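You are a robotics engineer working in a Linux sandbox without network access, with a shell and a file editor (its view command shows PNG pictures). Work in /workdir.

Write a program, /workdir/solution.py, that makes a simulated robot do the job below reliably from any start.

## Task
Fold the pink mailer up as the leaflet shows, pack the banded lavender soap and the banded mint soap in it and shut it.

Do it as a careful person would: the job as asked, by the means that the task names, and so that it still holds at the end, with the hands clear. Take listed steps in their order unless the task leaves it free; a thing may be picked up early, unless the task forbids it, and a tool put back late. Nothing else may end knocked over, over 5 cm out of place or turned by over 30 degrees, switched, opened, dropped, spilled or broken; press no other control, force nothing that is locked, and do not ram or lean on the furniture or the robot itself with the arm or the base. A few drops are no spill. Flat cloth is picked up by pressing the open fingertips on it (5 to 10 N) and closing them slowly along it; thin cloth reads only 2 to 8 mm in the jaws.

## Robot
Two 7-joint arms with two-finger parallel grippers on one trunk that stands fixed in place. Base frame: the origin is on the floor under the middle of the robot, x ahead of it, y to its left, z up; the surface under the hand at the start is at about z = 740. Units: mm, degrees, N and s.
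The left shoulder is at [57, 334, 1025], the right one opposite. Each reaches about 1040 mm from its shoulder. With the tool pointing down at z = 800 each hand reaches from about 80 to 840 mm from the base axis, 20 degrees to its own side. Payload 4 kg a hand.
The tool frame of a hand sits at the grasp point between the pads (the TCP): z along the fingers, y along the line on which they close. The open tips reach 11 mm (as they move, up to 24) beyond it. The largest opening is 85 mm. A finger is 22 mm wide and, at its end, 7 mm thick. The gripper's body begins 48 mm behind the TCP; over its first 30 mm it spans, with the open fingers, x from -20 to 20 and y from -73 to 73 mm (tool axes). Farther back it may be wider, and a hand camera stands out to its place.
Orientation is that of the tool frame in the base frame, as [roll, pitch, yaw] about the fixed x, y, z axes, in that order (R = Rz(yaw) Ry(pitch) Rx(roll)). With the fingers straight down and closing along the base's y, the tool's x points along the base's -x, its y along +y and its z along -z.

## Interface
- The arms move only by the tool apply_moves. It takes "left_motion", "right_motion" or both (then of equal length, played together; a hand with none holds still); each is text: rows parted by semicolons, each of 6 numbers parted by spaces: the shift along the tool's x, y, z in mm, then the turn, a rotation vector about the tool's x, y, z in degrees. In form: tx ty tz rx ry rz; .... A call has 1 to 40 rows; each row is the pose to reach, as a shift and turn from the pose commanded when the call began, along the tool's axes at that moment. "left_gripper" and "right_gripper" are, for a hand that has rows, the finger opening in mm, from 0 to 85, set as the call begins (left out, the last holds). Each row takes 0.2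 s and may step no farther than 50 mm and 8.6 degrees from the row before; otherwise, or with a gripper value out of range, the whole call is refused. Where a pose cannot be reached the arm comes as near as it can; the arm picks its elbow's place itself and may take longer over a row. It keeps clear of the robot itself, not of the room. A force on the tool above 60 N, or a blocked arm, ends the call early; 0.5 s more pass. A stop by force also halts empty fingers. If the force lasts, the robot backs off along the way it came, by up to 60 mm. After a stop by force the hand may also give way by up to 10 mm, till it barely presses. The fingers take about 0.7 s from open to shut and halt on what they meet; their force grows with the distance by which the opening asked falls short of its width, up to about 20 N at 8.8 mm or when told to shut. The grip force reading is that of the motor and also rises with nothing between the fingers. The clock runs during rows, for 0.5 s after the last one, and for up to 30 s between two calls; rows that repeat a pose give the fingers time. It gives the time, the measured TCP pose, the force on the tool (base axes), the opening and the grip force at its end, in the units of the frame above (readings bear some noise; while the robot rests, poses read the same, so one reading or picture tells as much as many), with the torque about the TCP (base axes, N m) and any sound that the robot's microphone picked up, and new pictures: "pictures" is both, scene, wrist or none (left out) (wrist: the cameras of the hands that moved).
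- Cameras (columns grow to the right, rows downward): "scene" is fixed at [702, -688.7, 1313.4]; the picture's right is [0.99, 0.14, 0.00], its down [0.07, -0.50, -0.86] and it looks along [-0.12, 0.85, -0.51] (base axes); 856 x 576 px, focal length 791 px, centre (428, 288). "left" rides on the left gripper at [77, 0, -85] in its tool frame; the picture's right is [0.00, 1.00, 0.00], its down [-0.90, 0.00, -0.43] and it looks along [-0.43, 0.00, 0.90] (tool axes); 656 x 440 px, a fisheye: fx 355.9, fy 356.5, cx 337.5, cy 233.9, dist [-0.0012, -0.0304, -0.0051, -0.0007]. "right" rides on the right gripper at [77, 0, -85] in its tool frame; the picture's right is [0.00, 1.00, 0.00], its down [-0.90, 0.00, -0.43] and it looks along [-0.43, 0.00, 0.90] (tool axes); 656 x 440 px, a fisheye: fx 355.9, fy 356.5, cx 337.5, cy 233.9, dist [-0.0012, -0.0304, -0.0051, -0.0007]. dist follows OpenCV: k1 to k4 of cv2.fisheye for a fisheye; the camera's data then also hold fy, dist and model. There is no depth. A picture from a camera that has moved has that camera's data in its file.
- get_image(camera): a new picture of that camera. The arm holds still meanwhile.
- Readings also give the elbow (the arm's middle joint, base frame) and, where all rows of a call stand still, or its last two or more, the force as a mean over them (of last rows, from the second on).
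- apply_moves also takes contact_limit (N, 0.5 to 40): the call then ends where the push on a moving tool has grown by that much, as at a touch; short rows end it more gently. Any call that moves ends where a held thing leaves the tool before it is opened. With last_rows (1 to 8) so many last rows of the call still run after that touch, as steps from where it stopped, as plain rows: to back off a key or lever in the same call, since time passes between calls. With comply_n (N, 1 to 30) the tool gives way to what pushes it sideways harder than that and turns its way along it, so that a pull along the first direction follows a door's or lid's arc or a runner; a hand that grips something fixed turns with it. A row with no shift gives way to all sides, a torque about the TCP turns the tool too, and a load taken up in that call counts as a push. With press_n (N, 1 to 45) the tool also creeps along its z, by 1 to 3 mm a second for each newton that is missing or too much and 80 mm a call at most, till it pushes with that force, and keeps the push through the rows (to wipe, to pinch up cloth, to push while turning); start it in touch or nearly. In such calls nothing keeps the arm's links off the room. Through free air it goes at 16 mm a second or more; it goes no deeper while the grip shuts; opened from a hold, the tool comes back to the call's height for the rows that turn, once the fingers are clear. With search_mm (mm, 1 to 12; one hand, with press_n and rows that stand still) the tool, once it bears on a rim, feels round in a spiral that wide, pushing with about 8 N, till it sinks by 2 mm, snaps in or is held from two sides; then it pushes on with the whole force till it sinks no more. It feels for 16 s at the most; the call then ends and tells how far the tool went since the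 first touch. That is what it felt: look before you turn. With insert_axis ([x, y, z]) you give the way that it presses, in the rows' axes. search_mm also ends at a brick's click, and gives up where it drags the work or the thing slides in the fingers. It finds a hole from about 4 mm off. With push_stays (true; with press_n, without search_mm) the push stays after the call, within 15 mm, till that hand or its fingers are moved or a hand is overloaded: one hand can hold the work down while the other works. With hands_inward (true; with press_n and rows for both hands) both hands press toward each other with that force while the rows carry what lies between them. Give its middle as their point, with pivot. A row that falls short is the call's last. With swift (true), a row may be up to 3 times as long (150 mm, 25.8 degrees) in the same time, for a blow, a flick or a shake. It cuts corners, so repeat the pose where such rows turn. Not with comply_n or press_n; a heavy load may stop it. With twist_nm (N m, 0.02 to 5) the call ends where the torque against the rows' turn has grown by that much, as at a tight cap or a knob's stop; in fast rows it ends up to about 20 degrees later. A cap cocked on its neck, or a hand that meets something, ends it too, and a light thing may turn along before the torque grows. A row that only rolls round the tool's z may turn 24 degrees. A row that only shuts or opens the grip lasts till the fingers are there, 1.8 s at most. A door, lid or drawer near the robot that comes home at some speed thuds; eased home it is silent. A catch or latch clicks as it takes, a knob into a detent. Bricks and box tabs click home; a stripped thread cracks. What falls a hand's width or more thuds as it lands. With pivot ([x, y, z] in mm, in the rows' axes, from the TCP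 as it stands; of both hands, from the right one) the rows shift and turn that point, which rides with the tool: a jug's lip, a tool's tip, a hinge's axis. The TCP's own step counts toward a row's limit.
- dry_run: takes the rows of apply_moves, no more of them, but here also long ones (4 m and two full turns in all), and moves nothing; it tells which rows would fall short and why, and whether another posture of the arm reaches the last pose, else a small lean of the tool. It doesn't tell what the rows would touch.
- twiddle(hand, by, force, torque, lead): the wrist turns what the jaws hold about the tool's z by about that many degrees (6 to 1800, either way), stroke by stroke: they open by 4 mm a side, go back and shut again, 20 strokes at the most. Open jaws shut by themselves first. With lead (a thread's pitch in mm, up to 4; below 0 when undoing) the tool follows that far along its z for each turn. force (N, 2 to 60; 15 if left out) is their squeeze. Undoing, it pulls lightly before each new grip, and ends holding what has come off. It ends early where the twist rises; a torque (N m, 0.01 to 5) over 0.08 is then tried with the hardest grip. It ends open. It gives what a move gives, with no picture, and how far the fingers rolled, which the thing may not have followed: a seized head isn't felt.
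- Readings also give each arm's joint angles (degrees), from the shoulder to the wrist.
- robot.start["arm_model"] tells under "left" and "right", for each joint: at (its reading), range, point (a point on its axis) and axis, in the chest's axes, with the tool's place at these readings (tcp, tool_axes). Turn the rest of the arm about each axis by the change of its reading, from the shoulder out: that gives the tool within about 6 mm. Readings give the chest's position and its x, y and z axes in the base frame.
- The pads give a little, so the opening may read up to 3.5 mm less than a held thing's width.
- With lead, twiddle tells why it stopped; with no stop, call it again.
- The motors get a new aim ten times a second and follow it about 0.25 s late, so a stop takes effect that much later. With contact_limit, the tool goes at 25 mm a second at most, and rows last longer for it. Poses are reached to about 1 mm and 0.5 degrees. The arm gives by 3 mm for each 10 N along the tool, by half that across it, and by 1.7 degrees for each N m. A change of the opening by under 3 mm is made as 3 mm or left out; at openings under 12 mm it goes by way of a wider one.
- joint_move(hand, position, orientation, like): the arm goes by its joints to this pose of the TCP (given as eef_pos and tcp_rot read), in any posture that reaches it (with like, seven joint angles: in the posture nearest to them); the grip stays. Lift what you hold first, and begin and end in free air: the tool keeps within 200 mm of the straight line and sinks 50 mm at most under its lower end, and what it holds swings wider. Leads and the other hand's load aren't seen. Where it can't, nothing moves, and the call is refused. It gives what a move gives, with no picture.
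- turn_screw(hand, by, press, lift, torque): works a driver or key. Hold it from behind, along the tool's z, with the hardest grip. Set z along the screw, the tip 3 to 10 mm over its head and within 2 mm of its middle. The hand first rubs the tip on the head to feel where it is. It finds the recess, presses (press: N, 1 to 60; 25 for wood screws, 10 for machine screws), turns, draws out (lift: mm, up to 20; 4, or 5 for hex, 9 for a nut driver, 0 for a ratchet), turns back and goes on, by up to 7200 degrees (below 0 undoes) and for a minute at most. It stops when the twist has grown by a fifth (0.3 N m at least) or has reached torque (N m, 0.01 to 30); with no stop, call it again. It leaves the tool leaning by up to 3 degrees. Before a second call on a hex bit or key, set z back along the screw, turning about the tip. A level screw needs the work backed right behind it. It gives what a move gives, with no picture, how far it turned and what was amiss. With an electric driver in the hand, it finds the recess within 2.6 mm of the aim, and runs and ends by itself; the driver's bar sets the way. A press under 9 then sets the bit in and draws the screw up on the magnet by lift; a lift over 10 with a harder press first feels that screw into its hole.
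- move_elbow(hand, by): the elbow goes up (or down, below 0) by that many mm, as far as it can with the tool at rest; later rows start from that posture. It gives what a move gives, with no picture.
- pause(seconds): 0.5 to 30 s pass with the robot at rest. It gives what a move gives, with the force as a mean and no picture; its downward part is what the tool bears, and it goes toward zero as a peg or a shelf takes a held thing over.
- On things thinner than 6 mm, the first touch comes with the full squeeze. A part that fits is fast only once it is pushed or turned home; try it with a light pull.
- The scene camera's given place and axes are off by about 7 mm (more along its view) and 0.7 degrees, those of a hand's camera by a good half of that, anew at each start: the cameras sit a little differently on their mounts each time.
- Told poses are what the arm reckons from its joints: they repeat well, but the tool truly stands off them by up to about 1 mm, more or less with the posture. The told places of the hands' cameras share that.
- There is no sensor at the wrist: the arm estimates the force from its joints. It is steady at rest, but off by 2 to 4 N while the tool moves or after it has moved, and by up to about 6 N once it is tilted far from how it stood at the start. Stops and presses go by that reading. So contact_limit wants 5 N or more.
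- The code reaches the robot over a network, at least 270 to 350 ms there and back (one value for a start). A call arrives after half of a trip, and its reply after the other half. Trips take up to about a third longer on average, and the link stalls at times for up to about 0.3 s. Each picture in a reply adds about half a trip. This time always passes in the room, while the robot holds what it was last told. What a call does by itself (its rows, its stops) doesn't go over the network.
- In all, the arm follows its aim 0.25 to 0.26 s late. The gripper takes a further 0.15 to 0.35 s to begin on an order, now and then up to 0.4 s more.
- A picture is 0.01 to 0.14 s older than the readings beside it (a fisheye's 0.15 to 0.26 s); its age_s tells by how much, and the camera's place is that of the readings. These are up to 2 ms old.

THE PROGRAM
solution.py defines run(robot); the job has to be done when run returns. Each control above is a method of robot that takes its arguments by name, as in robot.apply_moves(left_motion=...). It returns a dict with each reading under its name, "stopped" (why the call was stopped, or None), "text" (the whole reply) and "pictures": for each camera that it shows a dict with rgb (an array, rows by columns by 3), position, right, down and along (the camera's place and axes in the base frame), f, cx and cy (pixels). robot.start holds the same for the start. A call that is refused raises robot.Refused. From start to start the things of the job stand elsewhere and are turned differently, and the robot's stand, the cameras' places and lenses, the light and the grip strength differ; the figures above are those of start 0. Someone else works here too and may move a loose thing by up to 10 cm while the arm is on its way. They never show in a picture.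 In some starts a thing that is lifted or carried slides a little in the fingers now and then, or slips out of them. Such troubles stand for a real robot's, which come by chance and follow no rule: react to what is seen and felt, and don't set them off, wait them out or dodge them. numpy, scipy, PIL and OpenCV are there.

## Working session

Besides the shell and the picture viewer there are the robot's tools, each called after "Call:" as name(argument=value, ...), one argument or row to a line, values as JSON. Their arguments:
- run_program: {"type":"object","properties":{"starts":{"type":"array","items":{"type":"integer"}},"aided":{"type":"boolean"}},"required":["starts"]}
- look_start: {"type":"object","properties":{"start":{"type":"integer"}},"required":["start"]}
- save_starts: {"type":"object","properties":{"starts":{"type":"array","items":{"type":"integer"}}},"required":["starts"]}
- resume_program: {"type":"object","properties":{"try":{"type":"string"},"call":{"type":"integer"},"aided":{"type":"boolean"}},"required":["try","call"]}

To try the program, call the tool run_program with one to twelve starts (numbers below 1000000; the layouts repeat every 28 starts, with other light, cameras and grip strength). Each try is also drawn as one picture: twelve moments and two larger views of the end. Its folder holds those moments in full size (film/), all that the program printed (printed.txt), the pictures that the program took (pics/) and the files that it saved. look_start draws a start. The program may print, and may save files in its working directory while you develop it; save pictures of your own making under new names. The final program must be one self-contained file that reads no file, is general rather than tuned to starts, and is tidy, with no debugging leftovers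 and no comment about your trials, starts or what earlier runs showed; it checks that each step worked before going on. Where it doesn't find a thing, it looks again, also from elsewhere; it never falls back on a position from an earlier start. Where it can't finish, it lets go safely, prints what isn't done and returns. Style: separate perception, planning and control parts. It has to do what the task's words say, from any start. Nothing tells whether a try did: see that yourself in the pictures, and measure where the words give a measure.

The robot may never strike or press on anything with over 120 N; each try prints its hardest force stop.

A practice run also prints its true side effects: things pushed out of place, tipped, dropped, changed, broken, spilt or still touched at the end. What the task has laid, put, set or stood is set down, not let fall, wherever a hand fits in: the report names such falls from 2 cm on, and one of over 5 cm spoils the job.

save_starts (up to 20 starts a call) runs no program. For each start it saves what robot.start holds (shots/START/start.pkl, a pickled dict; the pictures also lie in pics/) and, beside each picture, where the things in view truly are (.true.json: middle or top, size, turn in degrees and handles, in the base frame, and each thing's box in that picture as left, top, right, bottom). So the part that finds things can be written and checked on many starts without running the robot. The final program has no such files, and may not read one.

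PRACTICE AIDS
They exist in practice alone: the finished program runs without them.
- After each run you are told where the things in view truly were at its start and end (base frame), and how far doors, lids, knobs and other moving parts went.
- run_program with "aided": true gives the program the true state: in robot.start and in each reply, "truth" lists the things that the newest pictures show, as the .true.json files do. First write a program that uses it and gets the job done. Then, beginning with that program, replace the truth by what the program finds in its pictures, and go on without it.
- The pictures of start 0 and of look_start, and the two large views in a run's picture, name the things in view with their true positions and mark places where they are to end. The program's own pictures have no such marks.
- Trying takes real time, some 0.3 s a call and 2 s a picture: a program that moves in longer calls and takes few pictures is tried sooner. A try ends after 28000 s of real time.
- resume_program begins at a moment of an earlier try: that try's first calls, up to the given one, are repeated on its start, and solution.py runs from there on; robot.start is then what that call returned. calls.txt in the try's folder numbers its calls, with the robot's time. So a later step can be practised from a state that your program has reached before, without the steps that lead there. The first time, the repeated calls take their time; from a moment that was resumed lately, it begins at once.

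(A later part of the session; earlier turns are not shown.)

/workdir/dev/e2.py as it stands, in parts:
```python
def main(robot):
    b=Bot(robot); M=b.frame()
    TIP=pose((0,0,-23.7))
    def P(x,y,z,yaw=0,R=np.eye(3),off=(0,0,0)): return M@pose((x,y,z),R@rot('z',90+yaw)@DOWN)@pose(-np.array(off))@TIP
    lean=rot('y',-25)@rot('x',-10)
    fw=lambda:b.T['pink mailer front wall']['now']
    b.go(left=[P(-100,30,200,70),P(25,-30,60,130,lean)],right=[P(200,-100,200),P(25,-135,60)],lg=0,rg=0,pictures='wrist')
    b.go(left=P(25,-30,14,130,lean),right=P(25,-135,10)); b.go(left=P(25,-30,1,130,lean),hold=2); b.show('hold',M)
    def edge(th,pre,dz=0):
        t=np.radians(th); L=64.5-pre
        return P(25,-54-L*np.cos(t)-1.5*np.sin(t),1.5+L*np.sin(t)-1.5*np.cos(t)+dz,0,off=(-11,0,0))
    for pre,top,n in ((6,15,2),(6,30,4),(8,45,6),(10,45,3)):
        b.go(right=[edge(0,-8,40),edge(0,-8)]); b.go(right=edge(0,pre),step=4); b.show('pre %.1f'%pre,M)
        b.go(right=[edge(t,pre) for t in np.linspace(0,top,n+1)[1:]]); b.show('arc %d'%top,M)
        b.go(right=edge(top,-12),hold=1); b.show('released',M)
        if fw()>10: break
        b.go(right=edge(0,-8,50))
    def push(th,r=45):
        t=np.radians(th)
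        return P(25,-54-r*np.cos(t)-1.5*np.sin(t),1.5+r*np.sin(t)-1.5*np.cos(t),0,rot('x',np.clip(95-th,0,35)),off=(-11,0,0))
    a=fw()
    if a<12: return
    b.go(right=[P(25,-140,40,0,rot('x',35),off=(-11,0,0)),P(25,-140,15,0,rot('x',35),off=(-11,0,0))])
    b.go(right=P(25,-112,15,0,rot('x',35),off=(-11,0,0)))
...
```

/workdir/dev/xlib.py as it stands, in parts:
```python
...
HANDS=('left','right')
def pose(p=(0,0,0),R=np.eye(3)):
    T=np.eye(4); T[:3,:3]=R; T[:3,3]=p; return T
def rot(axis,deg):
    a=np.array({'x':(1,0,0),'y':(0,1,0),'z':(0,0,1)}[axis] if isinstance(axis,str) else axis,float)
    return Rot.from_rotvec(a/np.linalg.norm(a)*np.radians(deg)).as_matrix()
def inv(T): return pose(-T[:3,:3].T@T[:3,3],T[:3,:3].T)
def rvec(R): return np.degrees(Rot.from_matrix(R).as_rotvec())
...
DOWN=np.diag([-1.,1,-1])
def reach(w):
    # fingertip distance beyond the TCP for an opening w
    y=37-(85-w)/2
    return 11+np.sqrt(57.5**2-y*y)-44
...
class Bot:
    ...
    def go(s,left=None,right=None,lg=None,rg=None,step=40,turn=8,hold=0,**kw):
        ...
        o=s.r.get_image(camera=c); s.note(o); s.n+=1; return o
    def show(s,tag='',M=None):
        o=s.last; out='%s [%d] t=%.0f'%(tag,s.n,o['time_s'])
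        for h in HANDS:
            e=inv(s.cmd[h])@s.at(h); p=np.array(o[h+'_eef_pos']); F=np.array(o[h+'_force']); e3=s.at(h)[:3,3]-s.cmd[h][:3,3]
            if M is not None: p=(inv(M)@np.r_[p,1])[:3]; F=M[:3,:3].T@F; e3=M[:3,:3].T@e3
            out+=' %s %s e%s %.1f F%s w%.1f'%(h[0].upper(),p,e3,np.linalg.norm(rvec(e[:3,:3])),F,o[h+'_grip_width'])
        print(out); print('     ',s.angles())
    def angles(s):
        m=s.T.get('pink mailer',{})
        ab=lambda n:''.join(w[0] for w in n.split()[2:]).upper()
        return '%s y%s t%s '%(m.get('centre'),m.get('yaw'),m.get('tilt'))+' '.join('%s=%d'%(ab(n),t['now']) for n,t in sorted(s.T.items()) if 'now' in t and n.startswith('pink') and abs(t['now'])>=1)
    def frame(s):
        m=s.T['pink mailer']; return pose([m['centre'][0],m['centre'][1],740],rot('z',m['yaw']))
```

```bash
cd /workdir; python3 - <<'E'
s=open('dev/e2.py').read()
s=s.replace("b.go(left=P(25,-30,1,130,lean),hold=2)","b.go(left=P(25,-30,8,130,lean)); b.go(left=P(25,-30,7,130,lean)@pose((0,0,11)),hold=2)")
s=s.replace("((6,15,2),(6,30,4),(8,45,6),(10,45,3))","((9,8,2),(9,15,3),(9,22,4),(12,30,5),(12,45,6))")
s=s.replace("if fw()>10: break","if fw()>20: break")
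open('dev/e2.py','w').write(s)
E
./mk dev/xlib.py dev/e2.py
```

```text
(no output)
```

Call:
run_program(
  starts=[10],
  aided=true,
)

```text
start 10: the program ran to its end; ended at 44 s after 29 calls; force stops 0; side effects: mailer is still touched; picture: runs/010_start10/film.png
truly, at the start (base frame, mm): pink mailer middle [519.0, 8.0, 741.0], turned -70.0 degrees; banded lavender soap middle [521.0, 294.0, 749.0], turned -33.0 degrees; pink mailer inside top [523.0, 10.0, 743.0], turned -70.0 degrees; banded mint soap middle [846.0, -166.0, 749.0], turned -178.0 degrees; pink mailer right front ear middle [477.0, -123.0, 741.0], turned to -0.0 degrees (shut 90.0, open 0.0); pink mailer right inner wall middle [585.0, -172.0, 741.0], turned to 0.0 degrees (shut 90.0, open 0.0); pink mailer right wall top middle [573.0, -139.0, 741.0], turned to 0.0 degrees (shut 90.0, open 0.0); pink mailer left inner wall middle [453.0, 189.0, 741.0], turned to 0.0 degrees (shut 90.0, open 0.0); pink mailer left wall top middle [465.0, 155.0, 741.0], turned to 0.0 degrees (shut 90.0, open 0.0); pink mailer right outer wall middle [561.0, -105.0, 741.0], turned to -0.0 degrees (shut 90.0, open 0.0); pink mailer left outer wall middle [478.0, 122.0, 741.0], turned to -0.0 degrees (shut 90.0, open 0.0); pink mailer left front ear middle [402.0, 81.0, 741.0], turned to -0.0 degrees (shut 90.0, open 0.0); pink mailer left back ear middle [562.0, 140.0, 741.0], turned to 0.0 degrees (shut 90.0, open 0.0); pink mailer front wall middle [438.0, -21.0, 741.0], turned to 0.0 degrees (shut 90.0, open 0.0); pink mailer right back ear middle [637.0, -65.0, 741.0], turned to 0.0 degrees (shut 90.0, open 0.0); pink mailer left lid wing middle [646.0, 162.0, 741.0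], turned to 0.0 degrees (shut 90.0, open 0.0)
truly, at the end (base frame, mm): pink mailer middle [528.0, 6.0, 741.0], turned -70.0 degrees; banded lavender soap middle [521.0, 294.0, 749.0], turned -33.0 degrees; pink mailer inside top [532.0, 8.0, 743.0], turned -70.0 degrees; banded mint soap middle [846.0, -166.0, 749.0], turned -178.0 degrees; pink mailer front wall middle [447.0, -23.0, 741.0], turned to 0.0 degrees (shut 90.0, open 0.0); pink mailer right front ear middle [486.0, -125.0, 742.0], turned to 0.0 degrees (shut 90.0, open 0.0); pink mailer right outer wall middle [570.0, -107.0, 742.0], turned to 0.1 degrees (shut 90.0, open 0.0); pink mailer back wall middle [609.0, 37.0, 742.0], turned to 0.0 degrees (shut 90.0, open 0.0); pink mailer left front ear middle [410.0, 79.0, 742.0], turned to 0.0 degrees (shut 90.0, open 0.0); pink mailer left outer wall middle [486.0, 120.0, 742.0], turned to 0.2 degrees (shut 90.0, open 0.0); pink mailer right wall top middle [583.0, -141.0, 742.0], turned to -0.0 degrees (shut 90.0, open 0.0); pink mailer right back ear middle [646.0, -66.0, 742.0], turned to 0.0 degrees (shut 90.0, open 0.0); pink mailer left back ear middle [570.0, 138.0, 742.0], turned to 0.1 degrees (shut 90.0, open 0.0); pink mailer left wall top middle [474.0, 154.0, 742.0], turned to 0.0 degrees (shut 90.0, open 0.0); pink mailer right inner wall middle [595.0, -174.0, 742.0], turned to -0.0 degrees (shut 90.0, open 0.0); pink mailer lid middle [689.0, 66.0, 742.0], turned to -0.0 degrees (shut 90.0, open 0.0)
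truly, parts that move: pink mailer right front ear turns from 90 (shut) to 0 (open) degrees: -0 at the start, -0 to -0 on the way, 0 at the end; pink mailer right inner wall turns from 90 (shut) to 0 (open) degrees: 0 at the start, 0 to 0 on the way, -0 at the end; pink mailer right wall top turns from 90 (shut) to 0 (open) degrees: 0 at the start, 0 to 0 on the way, -0 at the end; pink mailer left inner wall turns from 90 (shut) to 0 (open) degrees: 0 at the start, 0 to 0 on the way, 0 at the end; pink mailer left wall top turns from 90 (shut) to 0 (open) degrees: 0 at the start, 0 to 0 on the way, 0 at the end; pink mailer right outer wall turns from 90 (shut) to 0 (open) degrees: -0 at the start, -0 to 0.2 on the way, 0.1 at the end; pink mailer left outer wall turns from 90 (shut) to 0 (open) degrees: -0 at the start, -0 to 0.2 on the way, 0.2 at the end; pink mailer left front ear turns from 90 (shut) to 0 (open) degrees: -0 at the start, -0 to -0 on the way, 0 at the end

      [524.0, 6.0, 741.0] y-70.0 t0 FW=4
released [8] t=14 L [ 20.9 -24.1  26.5] e[1.2 3.7 8.2] 0.6 F[-1.3  2.4 11.1] w0.0 R [  25.  -141.2   34.6] e[ 0.  -0.2  0.2] 0.1 F[-0.9  1.1 -0.9] w0.0
      [525.0, 6.0, 741.0] y-70.0 t0 
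pre 9.0 [11] t=19 L [ 20.9 -24.1  26.5] e[1.2 3.7 8.2] 0.6 F[-0.9  2.2 10.9] w0.0 R [  25.3 -124.8   24.1] e[ 0.3 -4.3  0.4] 0.5 F[ 0.1 -7.7  1.9] w0.0
      [524.0, 6.0, 741.0] y-70.0 t0 
arc 15 [12] t=20 L [ 20.9 -24.1  26.5] e[1.2 3.7 8.2] 0.6 F[-1.   2.4 11.1] w0.0 R [  24.9 -123.7   36.1] e[-0.1 -4.7 -2. ] 0.7 F[-0.9 -7.5 -2.2] w0.0
      [525.0, 6.0, 741.0] y-70.0 t0 FW=11
released [13] t=22 L [ 21.  -24.   26.5] e[1.3 3.7 8.2] 0.6 F[-1.1  2.3 11.1] w0.0 R [  25.6 -139.    43.5] e[ 0.6  0.2 -0.1] 0.1 F[0.1 0.7 0.3] w0.0
      [525.0, 6.0, 741.0] y-70.0 t0 
pre 9.0 [16] t=26 L [ 21.  -24.1  26.5] e[1.3 3.7 8.2] 0.6 F[-1.1  2.3 10.9] w0.0 R [  25.3 -125.    24. ] e[ 0.3 -4.5  0.3] 0.5 F[ 1.  -8.4  2.4] w0.0
      [525.0, 6.0, 741.0] y-70.0 t0 
arc 22 [17] t=27 L [ 21.4 -24.1  26.6] e[1.6 3.7 8.3] 0.6 F[-0.2  2.5 11. ] w0.0 R [  24.9 -117.5   44.2] e[-0.1 -0.5 -0.4] 0.1 F[-0.8 -0.8 -1.1] w0.0
      [525.0, 6.0, 741.0] y-70.0 t0 
released [18] t=28 L [ 21.4 -24.1  26.6] e[1.6 3.7 8.3] 0.6 F[-0.2  2.5 11.1] w0.0 R [  25.5 -136.8   52.5] e[ 0.5 -0.3  0. ] 0.1 F[ 0.4  0.1 -0.4] w0.0
      [525.0, 6.0, 741.0] y-70.0 t0 
pre 12.0 [21] t=33 L [ 21.4 -24.   26.6] e[1.7 3.8 8.3] 0.7 F[ 0.2  3.2 10.4] w0.0 R [  25.4 -123.8   23.9] e[ 0.4 -6.3  0.2] 0.9 F[ -0.2 -12.8   5.8] w0.0
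      [526.0, 6.0, 741.0] y-70.0 t0 
arc 30 [22] t=34 L [ 21.2 -23.5  26.6] e[1.5 4.3 8.3] 0.7 F[-0.4  2.6 10.6] w0.0 R [  25.2 -111.4   50.1] e[ 0.2 -0.2 -0.1] 0.1 F[-1.9 -0.7 -0.6] w0.0
      [528.0, 6.0, 741.0] y-70.0 t0 
released [23] t=36 L [ 21.3 -23.5  26.6] e[1.6 4.3 8.3] 0.7 F[-0.1  2.4 10.3] w0.0 R [  25.3 -131.8   62.2] e[0.3 0.2 0. ] 0.1 F[-1.8  1.1 -0.6] w0.0
      [528.0, 6.0, 741.0] y-70.0 t0 
pre 12.0 [26] t=40 L [ 21.3 -23.6  26.6] e[1.6 4.2 8.3] 0.7 F[-0.2  2.7 10.2] w0.0 R [  24.9 -122.    24.2] e[-0.1 -4.5  0.5] 0.6 F[-1.  -9.   2.4] w0.0
      [527.0, 6.0, 741.0] y-70.0 t0 
arc 45 [27] t=42 L [ 21.4 -23.6  26.6] e[1.7 4.1 8.3] 0.7 F[0.1 3.  9.9] w0.0 R [  25.4 -103.6   61.1] e[ 0.4 -0.4 -0.2] 0.1 F[ 0.6 -0.6 -1.5] w0.0
      [528.0, 7.0, 741.0] y-70.0 t0 
released [28] t=43 L [ 21.5 -23.7  26.6] e[1.8 4.1 8.3] 0.7 F[-0.1  3.  10.2] w0.0 R [  25.  -120.5   78. ] e[-0.  -0.4 -0.2] 0.1 F[-1.   0.6 -0.9] w0.0
      [528.0, 6.0, 741.0] y-70.0 t0
```

```bash
cd /workdir; python3 - <<'E'
s=open('dev/xlib.py').read()
s=s.replace("print(out); print('     ',s.angles())","print(out,'|',s.angles())")
s=s.replace("out+=' %s %s e%s %.1f F%s w%.1f'%(h[0].upper(),p,e3,np.linalg.norm(rvec(e[:3,:3])),F,o[h+'_grip_width'])","f=lambda v:','.join('%.1f'%x for x in v)\n            if h in who: out+=' %s e(%s) F(%s) w%.0f'%(h[0].upper(),f(e3),f(F),o[h+'_grip_width'])")
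s=s.replace("def show(s,tag='',M=None):","def show(s,tag='',M=None,who=HANDS):")
s=s.replace("'%s y%s t%s '%(m.get('centre'),m.get('yaw'),m.get('tilt'))","'%d,%d,%d y%d t%d '%(*m['centre'],m['yaw'],m['tilt'])")
open('dev/xlib.py','w').write(s)
E
cat > dev/e3.py <<'E'
def main(robot):
    b=Bot(robot); M=b.frame(); R_=('right',)
    TIP=pose((0,0,-23.7))
    def P(x,y,z,yaw=0,R=np.eye(3),off=(0,0,0)): return M@pose((x,y,z),R@rot('z',90+yaw)@DOWN)@pose(-np.array(off))@TIP
    lean=rot('y',-35)
    ang=lambda n:b.T['pink mailer right '+n]['now']
    b.go(left=[P(-100,0,200,0),P(60,0,60,0,lean)],right=[P(240,0,200),P(240,0,60)],lg=0,rg=0,pictures='wrist')
    o=(0,7,0)
    b.go(left=P(60,0,6,0,lean,o),right=P(240,0,10)); b.go(left=P(60,0,3,0,lean,o)@pose((0,0,8)),hold=2); b.show('hold',M)
    def edge(th,pre,dz=0):
        t=np.radians(th); L=134-pre
        return P(88+L*np.cos(t)+1.5*np.sin(t),0,1.5+L*np.sin(t)-1.5*np.cos(t)+dz,0,off=(0,7,0))
    for pre,top,n in ((5,10,3),(5,20,5),(5,30,6),(6,45,8)):
        b.go(right=[edge(0,-8,40),edge(0,-8)]); b.go(right=edge(0,pre),step=4); b.show('pre %.1f'%pre,M)
        b.go(right=[edge(t,pre) for t in np.linspace(0,top,n+1)[1:]]); b.show('arc %d'%top,M)
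        b.go(right=edge(top,-12),hold=1); b.show('released',M,R_)
        if ang('outer wall')>5: break
        b.go(right=edge(0,-8,70))
    a=ang('outer wall')
    if a<5: return
    def push(th,r,tilt=None):
        t=np.radians(th)
        return P(88+r*np.cos(t)+1.5*np.sin(t),0,1.5+r*np.sin(t)-1.5*np.cos(t),0,rot('y',np.clip(105-th,0,55)),off=(0,7,0))
    b.go(right=[push(20,170),push(3.5,150),push(3.5,125)]); b.show('under',M,R_)
    r=125
    for th in (30,45,60):
        b.go(right=[push(t,r) for t in np.linspace(4,th,8)]); b.show('push %d'%th,M,R_)
        b.go(right=[push(t,r) for t in np.linspace(th,4,4)]); b.show('rel',M,R_)
    b.go(left=[P(60,0,30,0,lean),P(20,0,20,0,rot('y',-50),o),P(20,0,3,0,rot('y',-50),o),P(20,0,3,0,rot('y',-50),o)@pose((0,0,8))])
    r=58
    for th in (75,90,105,120):
        b.go(right=[push(t,r) for t in np.linspace(12,th,10)]); b.show('push %d'%th,M,R_)
        b.go(right=[push(t,r) for t in np.linspace(th,max(12,th-60),5)]); b.show('rel',M,R_)
    b.go(right=b.cmd['right'],hold=39,pictures='both'); b.show('later',M,R_)
E
./mk dev/xlib.py dev/e3.py
```

```text
(no output)
```

Call:
run_program(
  starts=[10],
  aided=true,
)

```text
start 10: the program ran to its end; ended at 35 s after 23 calls; force stops 0; side effects: mailer is still touched; picture: runs/011_start10/film.png
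truly, at the start (base frame, mm): pink mailer middle [519.0, 8.0, 741.0], turned -70.0 degrees; banded lavender soap middle [521.0, 294.0, 749.0], turned -33.0 degrees; pink mailer inside top [523.0, 10.0, 743.0], turned -70.0 degrees; banded mint soap middle [846.0, -166.0, 749.0], turned -178.0 degrees; pink mailer right front ear middle [477.0, -123.0, 741.0], turned to -0.0 degrees (shut 90.0, open 0.0); pink mailer right inner wall middle [585.0, -172.0, 741.0], turned to 0.0 degrees (shut 90.0, open 0.0); pink mailer right wall top middle [573.0, -139.0, 741.0], turned to 0.0 degrees (shut 90.0, open 0.0); pink mailer left inner wall middle [453.0, 189.0, 741.0], turned to 0.0 degrees (shut 90.0, open 0.0); pink mailer left wall top middle [465.0, 155.0, 741.0], turned to 0.0 degrees (shut 90.0, open 0.0); pink mailer right outer wall middle [561.0, -105.0, 741.0], turned to -0.0 degrees (shut 90.0, open 0.0); pink mailer left outer wall middle [478.0, 122.0, 741.0], turned to -0.0 degrees (shut 90.0, open 0.0); pink mailer left front ear middle [402.0, 81.0, 741.0], turned to -0.0 degrees (shut 90.0, open 0.0); pink mailer left back ear middle [562.0, 140.0, 741.0], turned to 0.0 degrees (shut 90.0, open 0.0); pink mailer front wall middle [438.0, -21.0, 741.0], turned to 0.0 degrees (shut 90.0, open 0.0); pink mailer right back ear middle [637.0, -65.0, 741.0], turned to 0.0 degrees (shut 90.0, open 0.0); pink mailer left lid wing middle [646.0, 162.0, 741.0], turned to 0.0 degrees (shut 90.0, open 0.0)
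truly, at the end (base frame, mm): pink mailer middle [520.0, 8.0, 741.0], turned -70.0 degrees; banded lavender soap middle [521.0, 294.0, 749.0], turned -33.0 degrees; pink mailer inside top [524.0, 9.0, 743.0], turned -70.0 degrees; banded mint soap middle [846.0, -166.0, 749.0], turned -178.0 degrees; pink mailer right outer wall middle [561.0, -106.0, 742.0], turned to 0.8 degrees (shut 90.0, open 0.0); pink mailer right inner wall middle [585.0, -173.0, 742.0], turned to -0.7 degrees (shut 90.0, open 0.0); pink mailer right front ear middle [477.0, -123.0, 742.0], turned to 0.0 degrees (shut 90.0, open 0.0); pink mailer right wall top middle [574.0, -140.0, 742.0], turned to -0.8 degrees (shut 90.0, open 0.0); pink mailer right back ear middle [637.0, -66.0, 742.0], turned to 0.0 degrees (shut 90.0, open 0.0); pink mailer front wall middle [439.0, -21.0, 742.0], turned to 0.0 degrees (shut 90.0, open 0.0); pink mailer back wall middle [602.0, 37.0, 741.0], turned to 0.0 degrees (shut 90.0, open 0.0); pink mailer left outer wall middle [480.0, 122.0, 742.0], turned to 0.1 degrees (shut 90.0, open 0.0); pink mailer right lid wing middle [716.0, -29.0, 742.0], turned to 0.0 degrees (shut 90.0, open 0.0); pink mailer lid middle [682.0, 66.0, 742.0], turned to -0.0 degrees (shut 90.0, open 0.0); pink mailer left front ear middle [404.0, 82.0, 742.0], turned to -0.0 degrees (shut 90.0, open 0.0); pink mailer left back ear middle [564.0, 139.0, 742.0], turned to 0.0 degrees (shut 90.0, open 0.0)
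truly, parts that move: pink mailer right front ear turns from 90 (shut) to 0 (open) degrees: -0 at the start, -0 to -0 on the way, 0 at the end; pink mailer right inner wall turns from 90 (shut) to 0 (open) degrees: 0 at the start, -0.7 to 10.5 on the way, -0.7 at the end; pink mailer right wall top turns from 90 (shut) to 0 (open) degrees: 0 at the start, -0.8 to 11.1 on the way, -0.8 at the end; pink mailer left inner wall turns from 90 (shut) to 0 (open) degrees: 0 at the start, 0 to 0 on the way, 0 at the end; pink mailer left wall top turns from 90 (shut) to 0 (open) degrees: 0 at the start, 0 to 0 on the way, 0 at the end; pink mailer right outer wall turns from 90 (shut) to 0 (open) degrees: -0 at the start, -0 to 9.3 on the way, 0.8 at the end; pink mailer left outer wall turns from 90 (shut) to 0 (open) degrees: -0 at the start, -0 to 0.1 on the way, 0.1 at the end; pink mailer left front ear turns from 90 (shut) to 0 (open) degrees: -0 at the start, -0 to -0 on the way, -0 at the end
hold [3] t=6 L e(-0.3,-0.1,3.9) F(-2.6,0.5,6.0) w0 R e(-0.2,-0.7,0.4) F(-0.0,0.5,-0.9) w0 | 520,7,741 y-70 t0 
pre 5.0 [5] t=9 L e(-0.2,-0.0,3.9) F(-2.6,0.4,6.0) w0 R e(5.4,-0.7,0.6) F(6.6,-0.3,-1.1) w0 | 520,7,741 y-70 t0 
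arc 10 [6] t=10 L e(-0.3,0.0,3.9) F(-2.7,0.5,5.9) w0 R e(4.0,-0.4,0.3) F(4.6,-1.2,-1.4) w0 | 520,7,741 y-70 t0 RIW=7 ROW=2 RWT=7
released [7] t=12 R e(-0.3,0.2,-0.3) F(-2.4,-0.6,-1.7) w0 | 520,7,741 y-70 t0 
pre 5.0 [10] t=16 L e(-0.1,0.1,3.9) F(-2.4,0.7,6.0) w0 R e(5.5,-0.6,0.2) F(6.4,-1.8,0.8) w0 | 520,7,741 y-70 t0 
arc 20 [11] t=18 L e(-0.3,0.2,3.9) F(-2.5,0.7,5.7) w0 R e(2.9,-0.7,0.5) F(2.2,-2.0,-0.7) w0 | 520,7,741 y-70 t0 RIW=10 ROW=9 RWT=11
released [12] t=19 R e(-0.2,-0.2,0.1) F(-0.0,-0.9,-1.8) w0 | 520,7,741 y-70 t0 
pre 5.0 [15] t=23 L e(-0.1,0.1,3.9) F(-2.2,0.7,5.6) w0 R e(5.5,-0.4,0.4) F(5.7,-1.4,1.1) w0 | 520,7,741 y-70 t0 
arc 30 [16] t=25 L e(-0.2,0.2,3.9) F(-1.8,0.9,5.7) w0 R e(0.2,0.2,0.4) F(0.4,-1.0,-1.2) w0 | 520,8,741 y-70 t0 
released [17] t=26 R e(-0.2,-0.7,0.3) F(-0.9,-0.0,-1.1) w0 | 520,8,741 y-70 t0 
pre 6.0 [20] t=30 L e(-0.2,0.2,3.9) F(-2.2,0.9,6.0) w0 R e(6.1,-0.2,0.2) F(6.3,-0.3,-0.9) w0 | 520,8,741 y-70 t0 
arc 45 [21] t=32 L e(-0.2,0.1,3.9) F(-2.3,1.0,6.1) w0 R e(-0.0,-0.0,0.5) F(-1.2,-0.2,-1.4) w0 | 520,8,741 y-70 t0 
released [22] t=34 R e(0.3,-0.5,0.1) F(-2.0,-0.5,-1.0) w0 | 520,8,741 y-70 t0
```

```bash
cd /workdir; cat > dev/e3.py <<'E'
def main(robot):
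    b=Bot(robot); M=b.frame(); R_=('right',)
    def P(x,y,z,yaw=0,R=np.eye(3),off=(0,0,0),w=0): return M@pose((x,y,z),R@rot('z',90+yaw)@DOWN)@pose(-np.array(off)-(0,0,reach(w)-0.2))
    ang=lambda n:b.T['pink mailer right '+n]['now']
    def H(x,z,l): return P(x,0,z,90,rot('y',-l),(-11,0,0),50)
    b.go(left=[P(-100,0,200,45),H(55,40,35)],right=[P(250,0,200,-45),P(250,0,60,-90)],lg=50,rg=20,pictures='wrist')
    b.go(left=H(55,6,35),right=P(250,0,15,-90)); b.go(left=H(55,3,35)@pose((0,0,8)),hold=2); b.show('hold',M)
    # frame of finger contact: side +1 -> mailer +y finger
    def C(x,z,side,up,yaw,roll,pitch=0):
        Rm=rot('y',pitch)@rot('z',yaw)@rot('x',roll)
        R0=rot('z',0)@DOWN
        off=np.array([11,0,-up])+R0.T@np.array([0,17*side,0])
        return P(x,17*side,z,-90,Rm,off,20)
    pre=3
    b.go(right=[C(232,0.5,1,0,7,0)]); b.go(right=C(222-pre,0.3,1,0,7,0),step=4); b.show('pre',M)
    b.go(right=[C(222-pre-h*h/130,0.3+h,1,0,7,np.degrees(np.arcsin(h/34))) for h in (4,8,12)]); b.show('A',M)
    T0=b.cmd['right']; roll=np.degrees(np.arcsin(12/34))
    def spin(T,p,R): return M@pose(p,R)@pose(-np.array(p))@inv(M)@T
    T1=spin(T0,(218,17,12),rot('z',-7)); T2=spin(T1,(218,-17,12),rot('z',-7))
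    b.go(right=[T1,T2]); b.show('B',M,R_)
    def tip(a):
        t=np.radians(np.cumsum([a,.6*a,.55*a])); return 88+np.array([65,7,62])@np.cos(t),1.5+np.array([65,7,62])@np.sin(t)
    path=[]
    for a,pre,yaw,roll,pitch in ((5,2.5,-7,12,3),(7,2,-7,5,10),(9,2,-5,0,17),(11,1,-2,0,25),(13,1,0,0,33),(15,0,0,0,40)):
        x,z=tip(a); path.append(C(x-pre,z,-1,12,yaw,roll,pitch))
    b.go(right=path,pictures='wrist'); b.show('ramp',M,R_)
    last=15
    for top in (25,35,45,55):
        b.go(right=[C(*tip(a),-1,12,0,0,40) for a in np.linspace(last,top,6)]); b.show('up %d'%top,M,R_)
        b.go(right=[C(*tip(a),-1,12,0,0,40) for a in np.linspace(top,11,6)]); b.show('down',M,R_); last=11
    def push(th,r):
        t=np.radians(th)
        return C(88+r*np.cos(t)+1.5*np.sin(t),1.5+r*np.sin(t)-1.5*np.cos(t),-1,0,0,0,40)
    a=ang('outer wall')
    if a<20: return
    b.go(left=[H(55,15,35),H(10,15,50),H(10,5,50),H(10,3,50)@pose((0,0,8))])
    b.go(right=C(165,18,-1,0,0,0,40))
    r=58
    for th in (75,90,105):
        b.go(right=[push(t,r) for t in np.linspace(20,th,10)]); b.show('push %d'%th,M,R_)
        b.go(right=[push(t,r) for t in np.linspace(th,max(20,th-60),5)]); b.show('rel',M,R_)
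    b.go(right=b.cmd['right'],hold=39,pictures='both'); b.show('later',M,R_)
E
./mk dev/xlib.py dev/e3.py
```

```text
(no output)
```

Call:
run_program(
  starts=[10],
  aided=true,
)

```text
start 10: the program ran to its end; ended at 60 s after 25 calls; force stops 0; side effects: mailer is still touched; picture: runs/012_start10/film.png
truly, at the start (base frame, mm): pink mailer middle [519.0, 8.0, 741.0], turned -70.0 degrees; banded lavender soap middle [521.0, 294.0, 749.0], turned -33.0 degrees; pink mailer inside top [523.0, 10.0, 743.0], turned -70.0 degrees; banded mint soap middle [846.0, -166.0, 749.0], turned -178.0 degrees; pink mailer right front ear middle [477.0, -123.0, 741.0], turned to -0.0 degrees (shut 90.0, open 0.0); pink mailer right inner wall middle [585.0, -172.0, 741.0], turned to 0.0 degrees (shut 90.0, open 0.0); pink mailer right wall top middle [573.0, -139.0, 741.0], turned to 0.0 degrees (shut 90.0, open 0.0); pink mailer left inner wall middle [453.0, 189.0, 741.0], turned to 0.0 degrees (shut 90.0, open 0.0); pink mailer left wall top middle [465.0, 155.0, 741.0], turned to 0.0 degrees (shut 90.0, open 0.0); pink mailer right outer wall middle [561.0, -105.0, 741.0], turned to -0.0 degrees (shut 90.0, open 0.0); pink mailer left outer wall middle [478.0, 122.0, 741.0], turned to -0.0 degrees (shut 90.0, open 0.0); pink mailer left front ear middle [402.0, 81.0, 741.0], turned to -0.0 degrees (shut 90.0, open 0.0); pink mailer left back ear middle [562.0, 140.0, 741.0], turned to 0.0 degrees (shut 90.0, open 0.0); pink mailer front wall middle [438.0, -21.0, 741.0], turned to 0.0 degrees (shut 90.0, open 0.0); pink mailer right back ear middle [637.0, -65.0, 741.0], turned to 0.0 degrees (shut 90.0, open 0.0); pink mailer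 left lid wing middle [646.0, 162.0, 741.0], turned to 0.0 degrees (shut 90.0, open 0.0)
truly, at the end (base frame, mm): pink mailer middle [522.0, 5.0, 741.0], turned -70.0 degrees; banded lavender soap middle [521.0, 294.0, 749.0], turned -33.0 degrees; pink mailer inside top [526.0, 6.0, 743.0], turned -70.0 degrees; banded mint soap middle [846.0, -166.0, 749.0], turned -178.0 degrees; pink mailer right wall top middle [566.0, -117.0, 796.0], turned to 4.2 degrees (shut 90.0, open 0.0); pink mailer right inner wall middle [571.0, -132.0, 828.0], turned to 7.8 degrees (shut 90.0, open 0.0); pink mailer right outer wall middle [559.0, -97.0, 767.0], turned to 52.5 degrees (shut 90.0, open 0.0); pink mailer front wall middle [441.0, -25.0, 742.0], turned to 0.1 degrees (shut 90.0, open 0.0); pink mailer back wall middle [603.0, 34.0, 741.0], turned to 0.0 degrees (shut 90.0, open 0.0); pink mailer right front ear middle [479.0, -127.0, 742.0], turned to 0.0 degrees (shut 90.0, open 0.0); pink mailer right back ear middle [639.0, -69.0, 742.0], turned to 0.0 degrees (shut 90.0, open 0.0); pink mailer left outer wall middle [481.0, 118.0, 741.0], turned to 0.0 degrees (shut 90.0, open 0.0); pink mailer left front ear middle [405.0, 78.0, 742.0], turned to 0.0 degrees (shut 90.0, open 0.0); pink mailer left back ear middle [565.0, 136.0, 742.0], turned to 0.0 degrees (shut 90.0, open 0.0); pink mailer lid middle [683.0, 63.0, 742.0], turned to -0.0 degrees (shut 90.0, open 0.0); pink mailer right lid wing middle [718.0, -32.0, 742.0], turned to 0.0 degrees (shut 90.0, open 0.0)
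truly, parts that move: pink mailer right front ear turns from 90 (shut) to 0 (open) degrees: -0 at the start, -0 to -0 on the way, 0 at the end; pink mailer right inner wall turns from 90 (shut) to 0 (open) degrees: 0 at the start, 0 to 17.2 on the way, 7.8 at the end; pink mailer right wall top turns from 90 (shut) to 0 (open) degrees: 0 at the start, 0 to 12.9 on the way, 4.2 at the end; pink mailer left inner wall turns from 90 (shut) to 0 (open) degrees: 0 at the start, 0 to 0 on the way, 0 at the end; pink mailer left wall top turns from 90 (shut) to 0 (open) degrees: 0 at the start, 0 to 0 on the way, -0 at the end; pink mailer right outer wall turns from 90 (shut) to 0 (open) degrees: -0 at the start, -0 to 108.4 on the way, 52.5 at the end; pink mailer left outer wall turns from 90 (shut) to 0 (open) degrees: -0 at the start, -0 to 0.2 on the way, 0 at the end; pink mailer left front ear turns from 90 (shut) to 0 (open) degrees: -0 at the start, -0 to -0 on the way, 0 at the end
hold [3] t=7 L e(-0.4,0.6,5.5) F(-2.9,-1.3,9.3) w51 R e(-0.0,-0.9,0.3) F(-1.7,0.2,-0.1) w20 | 520,7,741 y-70 t0 
pre [5] t=10 L e(-0.4,0.6,5.5) F(-3.0,-1.2,9.2) w51 R e(4.9,-0.4,1.1) F(5.4,-0.8,0.1) w20 | 520,7,741 y-70 t0 
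A [6] t=12 L e(-0.4,0.6,5.5) F(-3.1,-1.1,9.5) w51 R e(3.1,0.5,0.7) F(1.8,1.6,-2.3) w20 | 520,7,741 y-70 t0 
B [7] t=13 R e(5.9,-0.0,1.1) F(6.0,1.6,-0.8) w20 | 520,7,741 y-70 t0 RIW=1 RWT=1
ramp [8] t=16 R e(-0.0,-0.6,-0.6) F(0.7,0.3,-1.6) w20 | 520,8,741 y-70 t0 RIW=16 ROW=9 RWT=12
up 25 [9] t=18 R e(0.1,-0.2,0.2) F(0.9,-0.8,-1.2) w20 | 520,8,741 y-70 t0 RIW=17 ROW=26 RWT=12
down [10] t=20 R e(0.1,-0.6,-0.6) F(-1.2,-0.7,1.9) w20 | 520,8,741 y-70 t0 RIW=9 ROW=11 RWT=5
up 35 [11] t=22 R e(0.2,-0.4,0.1) F(0.3,-0.3,0.6) w20 | 520,8,741 y-70 t0 RIW=16 ROW=44 RWT=12
down [12] t=24 R e(0.6,-0.5,-0.5) F(-0.9,-0.8,0.8) w20 | 520,8,741 y-70 t0 RIW=8 ROW=18 RWT=4
up 45 [13] t=26 R e(0.6,-0.1,0.2) F(1.1,-0.5,-0.3) w20 | 520,8,741 y-70 t0 RIW=14 ROW=63 RWT=10
down [14] t=28 R e(0.5,-0.5,-0.5) F(0.3,-0.9,0.7) w20 | 520,8,741 y-70 t0 RIW=8 ROW=28 RWT=4
up 55 [15] t=30 R e(1.1,-0.4,-0.1) F(2.0,-1.5,0.5) w20 | 520,8,741 y-70 t0 RIW=13 ROW=82 RWT=9
down [16] t=32 R e(0.4,-0.1,-0.3) F(-1.3,-0.9,0.1) w20 | 520,8,741 y-70 t0 RIW=8 ROW=38 RWT=4
push 75 [19] t=39 R e(0.3,-0.1,-0.0) F(1.3,-1.0,-0.9) w20 | 522,5,741 y-70 t0 RIW=8 ROW=78 RWT=4
rel [20] t=41 R e(0.6,-0.2,-0.0) F(-1.9,-0.5,1.7) w20 | 522,5,741 y-70 t0 RIW=8 ROW=39 RWT=4
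push 90 [21] t=44 R e(1.1,-0.7,0.3) F(0.2,0.5,-0.7) w20 | 522,5,741 y-70 t0 RIW=7 ROW=93 RWT=4
rel [22] t=46 R e(0.5,-0.4,0.1) F(-0.2,0.1,-0.1) w20 | 522,5,741 y-70 t0 RIW=7 ROW=44 RWT=4
push 105 [23] t=49 R e(0.9,-0.5,0.4) F(3.3,-0.7,-0.3) w20 | 522,5,741 y-70 t0 RIW=7 ROW=108 RWT=4
rel [24] t=51 R e(0.2,-0.0,-0.2) F(-1.0,-0.7,0.3) w20 | 522,5,741 y-70 t0 RIW=7 ROW=52 RWT=4
later [25] t=59 R e(0.2,-0.2,0.0) F(-1.0,-0.6,0.3) w20 | 522,5,741 y-70 t0 RIW=7 ROW=52 RWT=4
```

```bash
cd /workdir; cat > dev/e4.py <<'E'
def main(robot):
    b=Bot(robot); M=b.frame(); R_=('right',)
    def P(x,y,z,yaw=0,R=np.eye(3),off=(0,0,0),w=0): return M@pose((x,y,z),R@rot('z',90+yaw)@DOWN)@pose(-np.array(off)-(0,0,reach(w)-0.2))
    ang=lambda n:b.T['pink mailer right '+n]['now']
    def H(x,z,l): return P(x,0,z,90,rot('y',-l),(-11,0,0),50)
    b.go(left=[H(10,20,50),H(-75,20,40),H(-75,6,40)]); b.go(left=H(-75,3,40)@pose((0,0,8)),hold=2); M=b.frame(); b.show('hold',M)
    def push(th,r):
        t=np.radians(th)
        return P(88+r*np.cos(t)+1.5*np.sin(t),0,1.5+r*np.sin(t)-1.5*np.cos(t),-90,rot('y',np.clip(160-th,15,40)),(11*np.clip((150-th)/10,-1,1),0,0),20)
    r=55; a=50
    for th in (108,108,125,140,160,170,174,178):
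        b.go(right=[push(t,r) for t in np.linspace(a,th,10)]); b.show('push %d'%th,M,R_)
        if th==178: b.go(right=b.cmd['right'],hold=39); b.show('wait',M,R_)
        a=th*0.55-20
        b.go(right=[push(t,r) for t in np.linspace(th,a,8)]); b.show('rel',M,R_)
    b.go(right=b.cmd['right'],hold=39,pictures='both'); b.show('later',M,R_)
E
./mk dev/xlib.py dev/e4.py; MUJOCO_GL=osmesa python3 -c "
import mujoco
m=mujoco.MjModel.from_xml_string('<mujoco><worldbody><geom size=\"1\"/></worldbody></mujoco>'); r=mujoco.Renderer(m); print('osmesa ok')" 2>&1 | tail -1;  MUJOCO_GL=egl python3 -c "
import mujoco
m=mujoco.MjModel.from_xml_string('<mujoco><worldbody><geom size=\"1\"/></worldbody></mujoco>'); r=mujoco.Renderer(m); print('egl ok')" 2>&1 | tail -1
```

```text
AttributeError: 'NoneType' object has no attribute 'glGetError'
AttributeError: 'NoneType' object has no attribute 'eglQueryString'
```

Call:
resume_program(
  try="012_start10",
  call=25,
  aided=true,
)

```text
start 10: the program ran to its end; ended at 126 s after 20 calls; force stops 0; side effects: mailer is still touched; mailer right side is still touched; picture: runs/013_start10/film.png
truly, at the start (base frame, mm): pink mailer middle [519.0, 8.0, 741.0], turned -70.0 degrees; banded lavender soap middle [521.0, 294.0, 749.0], turned -33.0 degrees; pink mailer inside top [523.0, 10.0, 743.0], turned -70.0 degrees; banded mint soap middle [846.0, -166.0, 749.0], turned -178.0 degrees; pink mailer right front ear middle [477.0, -123.0, 741.0], turned to -0.0 degrees (shut 90.0, open 0.0); pink mailer right inner wall middle [585.0, -172.0, 741.0], turned to 0.0 degrees (shut 90.0, open 0.0); pink mailer right wall top middle [573.0, -139.0, 741.0], turned to 0.0 degrees (shut 90.0, open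 0.0); pink mailer left inner wall middle [453.0, 189.0, 741.0], turned to 0.0 degrees (shut 90.0, open 0.0); pink mailer left wall top middle [465.0, 155.0, 741.0], turned to 0.0 degrees (shut 90.0, open 0.0); pink mailer right outer wall middle [561.0, -105.0, 741.0], turned to -0.0 degrees (shut 90.0, open 0.0); pink mailer left outer wall middle [478.0, 122.0, 741.0], turned to -0.0 degrees (shut 90.0, open 0.0); pink mailer left front ear middle [402.0, 81.0, 741.0], turned to -0.0 degrees (shut 90.0, open 0.0); pink mailer left back ear middle [562.0, 140.0, 741.0], turned to 0.0 degrees (shut 90.0, open 0.0); pink mailer front wall middle [438.0, -21.0, 741.0], turned to 0.0 degrees (shut 90.0, open 0.0); pink mailer right back ear middle [637.0, -65.0, 741.0], turned to 0.0 degrees (shut 90.0, open 0.0); pink mailer left lid wing middle [646.0, 162.0, 741.0], turned to 0.0 degrees (shut 90.0, open 0.0)
truly, at the end (base frame, mm): pink mailer middle [520.0, 49.0, 742.0], turned -70.0 degrees; banded lavender soap middle [521.0, 294.0, 749.0], turned -33.0 degrees; pink mailer inside top [524.0, 50.0, 743.0], turned -70.0 degrees; banded mint soap middle [846.0, -166.0, 749.0], turned -178.0 degrees; pink mailer right wall top middle [548.0, -28.0, 810.0], turned to 3.7 degrees (shut 90.0, open 0.0); pink mailer right outer wall middle [549.0, -31.0, 774.0], turned to 95.2 degrees (shut 90.0, open 0.0); pink mailer right inner wall middle [545.0, -19.0, 844.0], turned to 7.3 degrees (shut 90.0, open 0.0); pink mailer front wall middle [439.0, 20.0, 742.0], turned to 0.0 degrees (shut 90.0, open 0.0); pink mailer left outer wall middle [479.0, 163.0, 742.0], turned to 0.2 degrees (shut 90.0, open 0.0); pink mailer right front ear middle [477.0, -82.0, 742.0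], turned to 0.9 degrees (shut 90.0, open 0.0); pink mailer left front ear middle [403.0, 122.0, 742.0], turned to 0.3 degrees (shut 90.0, open 0.0); pink mailer back wall middle [602.0, 78.0, 742.0], turned to -0.0 degrees (shut 90.0, open 0.0); pink mailer right back ear middle [637.0, -25.0, 742.0], turned to 0.8 degrees (shut 90.0, open 0.0); pink mailer left back ear middle [563.0, 180.0, 742.0], turned to 0.6 degrees (shut 90.0, open 0.0); pink mailer left wall top middle [467.0, 196.0, 742.0], turned to 0.0 degrees (shut 90.0, open 0.0); pink mailer left inner wall middle [455.0, 230.0, 742.0], turned to 0.0 degrees (shut 90.0, open 0.0)
truly, parts that move: pink mailer right front ear turns from 90 (shut) to 0 (open) degrees: -0 at the start, -0 to 0.9 on the way, 0.9 at the end; pink mailer right inner wall turns from 90 (shut) to 0 (open) degrees: 0 at the start, 0 to 17.2 on the way, 7.3 at the end; pink mailer right wall top turns from 90 (shut) to 0 (open) degrees: 0 at the start, 0 to 12.9 on the way, 3.7 at the end; pink mailer left inner wall turns from 90 (shut) to 0 (open) degrees: 0 at the start, 0 to 0 on the way, 0 at the end; pink mailer left wall top turns from 90 (shut) to 0 (open) degrees: 0 at the start, -0.1 to 0 on the way, 0 at the end; pink mailer right outer wall turns from 90 (shut) to 0 (open) degrees: -0 at the start, -0 to 143.3 on the way, 95.2 at the end; pink mailer left outer wall turns from 90 (shut) to 0 (open) degrees: -0 at the start, -0 to 0.7 on the way, 0.2 at the end; pink mailer left front ear turns from 90 (shut) to 0 (open) degrees: -0 at the start, -0 to 0.3 on the way, 0.3 at the end
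,4.9) F(-6.8,-2.0,20.7) w52 R e(-0.0,-0.1,0.1) F(-1.0,-0.5,0.3) w20 | 523,3,741 y-70 t0 RIW=7 ROW=50 RWT=4
push 108 [3] t=66 R e(0.5,-0.5,0.1) F(1.4,0.2,0.7) w20 | 523,3,741 y-70 t0 RIW=7 ROW=108 RWT=4
rel [4] t=68 R e(0.4,0.1,-0.6) F(-1.0,0.2,0.2) w20 | 523,3,741 y-70 t0 RIW=7 ROW=55 RWT=4
push 108 [5] t=71 R e(0.5,0.1,-0.2) F(0.6,-0.5,-1.1) w20 | 523,3,741 y-70 t0 RIW=7 ROW=108 RWT=4
rel [6] t=74 R e(0.6,0.4,0.0) F(-0.1,0.6,0.1) w20 | 523,3,741 y-70 t0 RIW=7 ROW=57 RWT=4
push 125 [7] t=77 R e(1.5,0.3,0.7) F(0.6,-1.5,-0.5) w20 | 523,3,741 y-70 t0 RIW=7 ROW=124 RWT=4
rel [8] t=79 R e(0.3,-0.1,-0.4) F(-1.2,0.6,0.4) w20 | 524,3,741 y-70 t0 RIW=7 ROW=63 RWT=4
push 140 [9] t=82 R e(1.3,-0.1,1.1) F(1.3,0.4,1.8) w20 | 524,2,741 y-70 t0 RIW=7 ROW=139 RWT=4
rel [10] t=85 R e(0.5,-0.1,-0.4) F(-0.7,-0.4,0.1) w20 | 524,2,741 y-70 t0 RIW=7 ROW=72 RWT=4
push 160 [11] t=88 R e(18.6,4.3,11.5) F(27.0,-3.4,21.6) w21 | 524,9,741 y-69 t0 RIW=7 ROW=143 RWT=4
rel [12] t=91 R e(0.1,0.1,0.6) F(-0.3,-0.9,0.3) w20 | 524,9,741 y-69 t0 RIW=7 ROW=78 RWT=4
push 170 [13] t=94 R e(20.4,4.4,18.2) F(27.4,-6.9,31.2) w21 | 525,14,741 y-69 t0 RIW=7 ROW=143 RWT=4
  STOP stopped in row 5 (right hand): the held thing left the tool; the commanded pose is now the measured one
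  TEXT ['stopped in row 5 (right hand): the held thing left the tool; the commanded pose is now the measured one']
rel [14] t=97 R e(0.0,0.0,0.0) F(-0.9,-0.3,-0.4) w20 | 525,14,741 y-69 t0 RIW=7 ROW=122 RWT=3
push 174 [15] t=100 R e(7.4,4.5,19.3) F(13.3,-5.0,29.9) w21 | 523,32,741 y-69 t0 RIW=7 ROW=142 RWT=3
  STOP stopped in row 5 (right hand): the held thing left the tool; the commanded pose is now the measured one
  TEXT ['stopped in row 5 (right hand): the held thing left the tool; the commanded pose is now the measured one']
rel [16] t=102 R e(0.0,0.0,0.0) F(-0.1,-0.9,-0.5) w20 | 523,32,742 y-69 t0 RIW=7 ROW=109 RWT=3
push 178 [17] t=106 R e(2.3,3.4,16.9) F(7.3,-6.6,26.8) w21 | 520,47,741 y-70 t0 RIW=7 ROW=142 RWT=3
wait [18] t=115 R e(2.1,3.7,16.8) F(7.2,-6.3,26.6) w21 | 520,47,741 y-70 t0 RIW=7 ROW=142 RWT=3
  STOP stopped in row 5 (right hand): the held thing left the tool; the commanded pose is now the measured one
  TEXT ['stopped in row 5 (right hand): the held thing left the tool; the commanded pose is now the measured one']
rel [19] t=116 R e(0.0,0.0,0.0) F(-0.2,-0.6,-0.4) w20 | 520,49,742 y-70 t0 RIW=7 ROW=96 RWT=3
later [20] t=125 R e(0.2,-0.1,0.0) F(-1.0,-0.3,-0.6) w20 | 520,49,742 y-70 t0 RIW=7 ROW=95 RWT=3
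```

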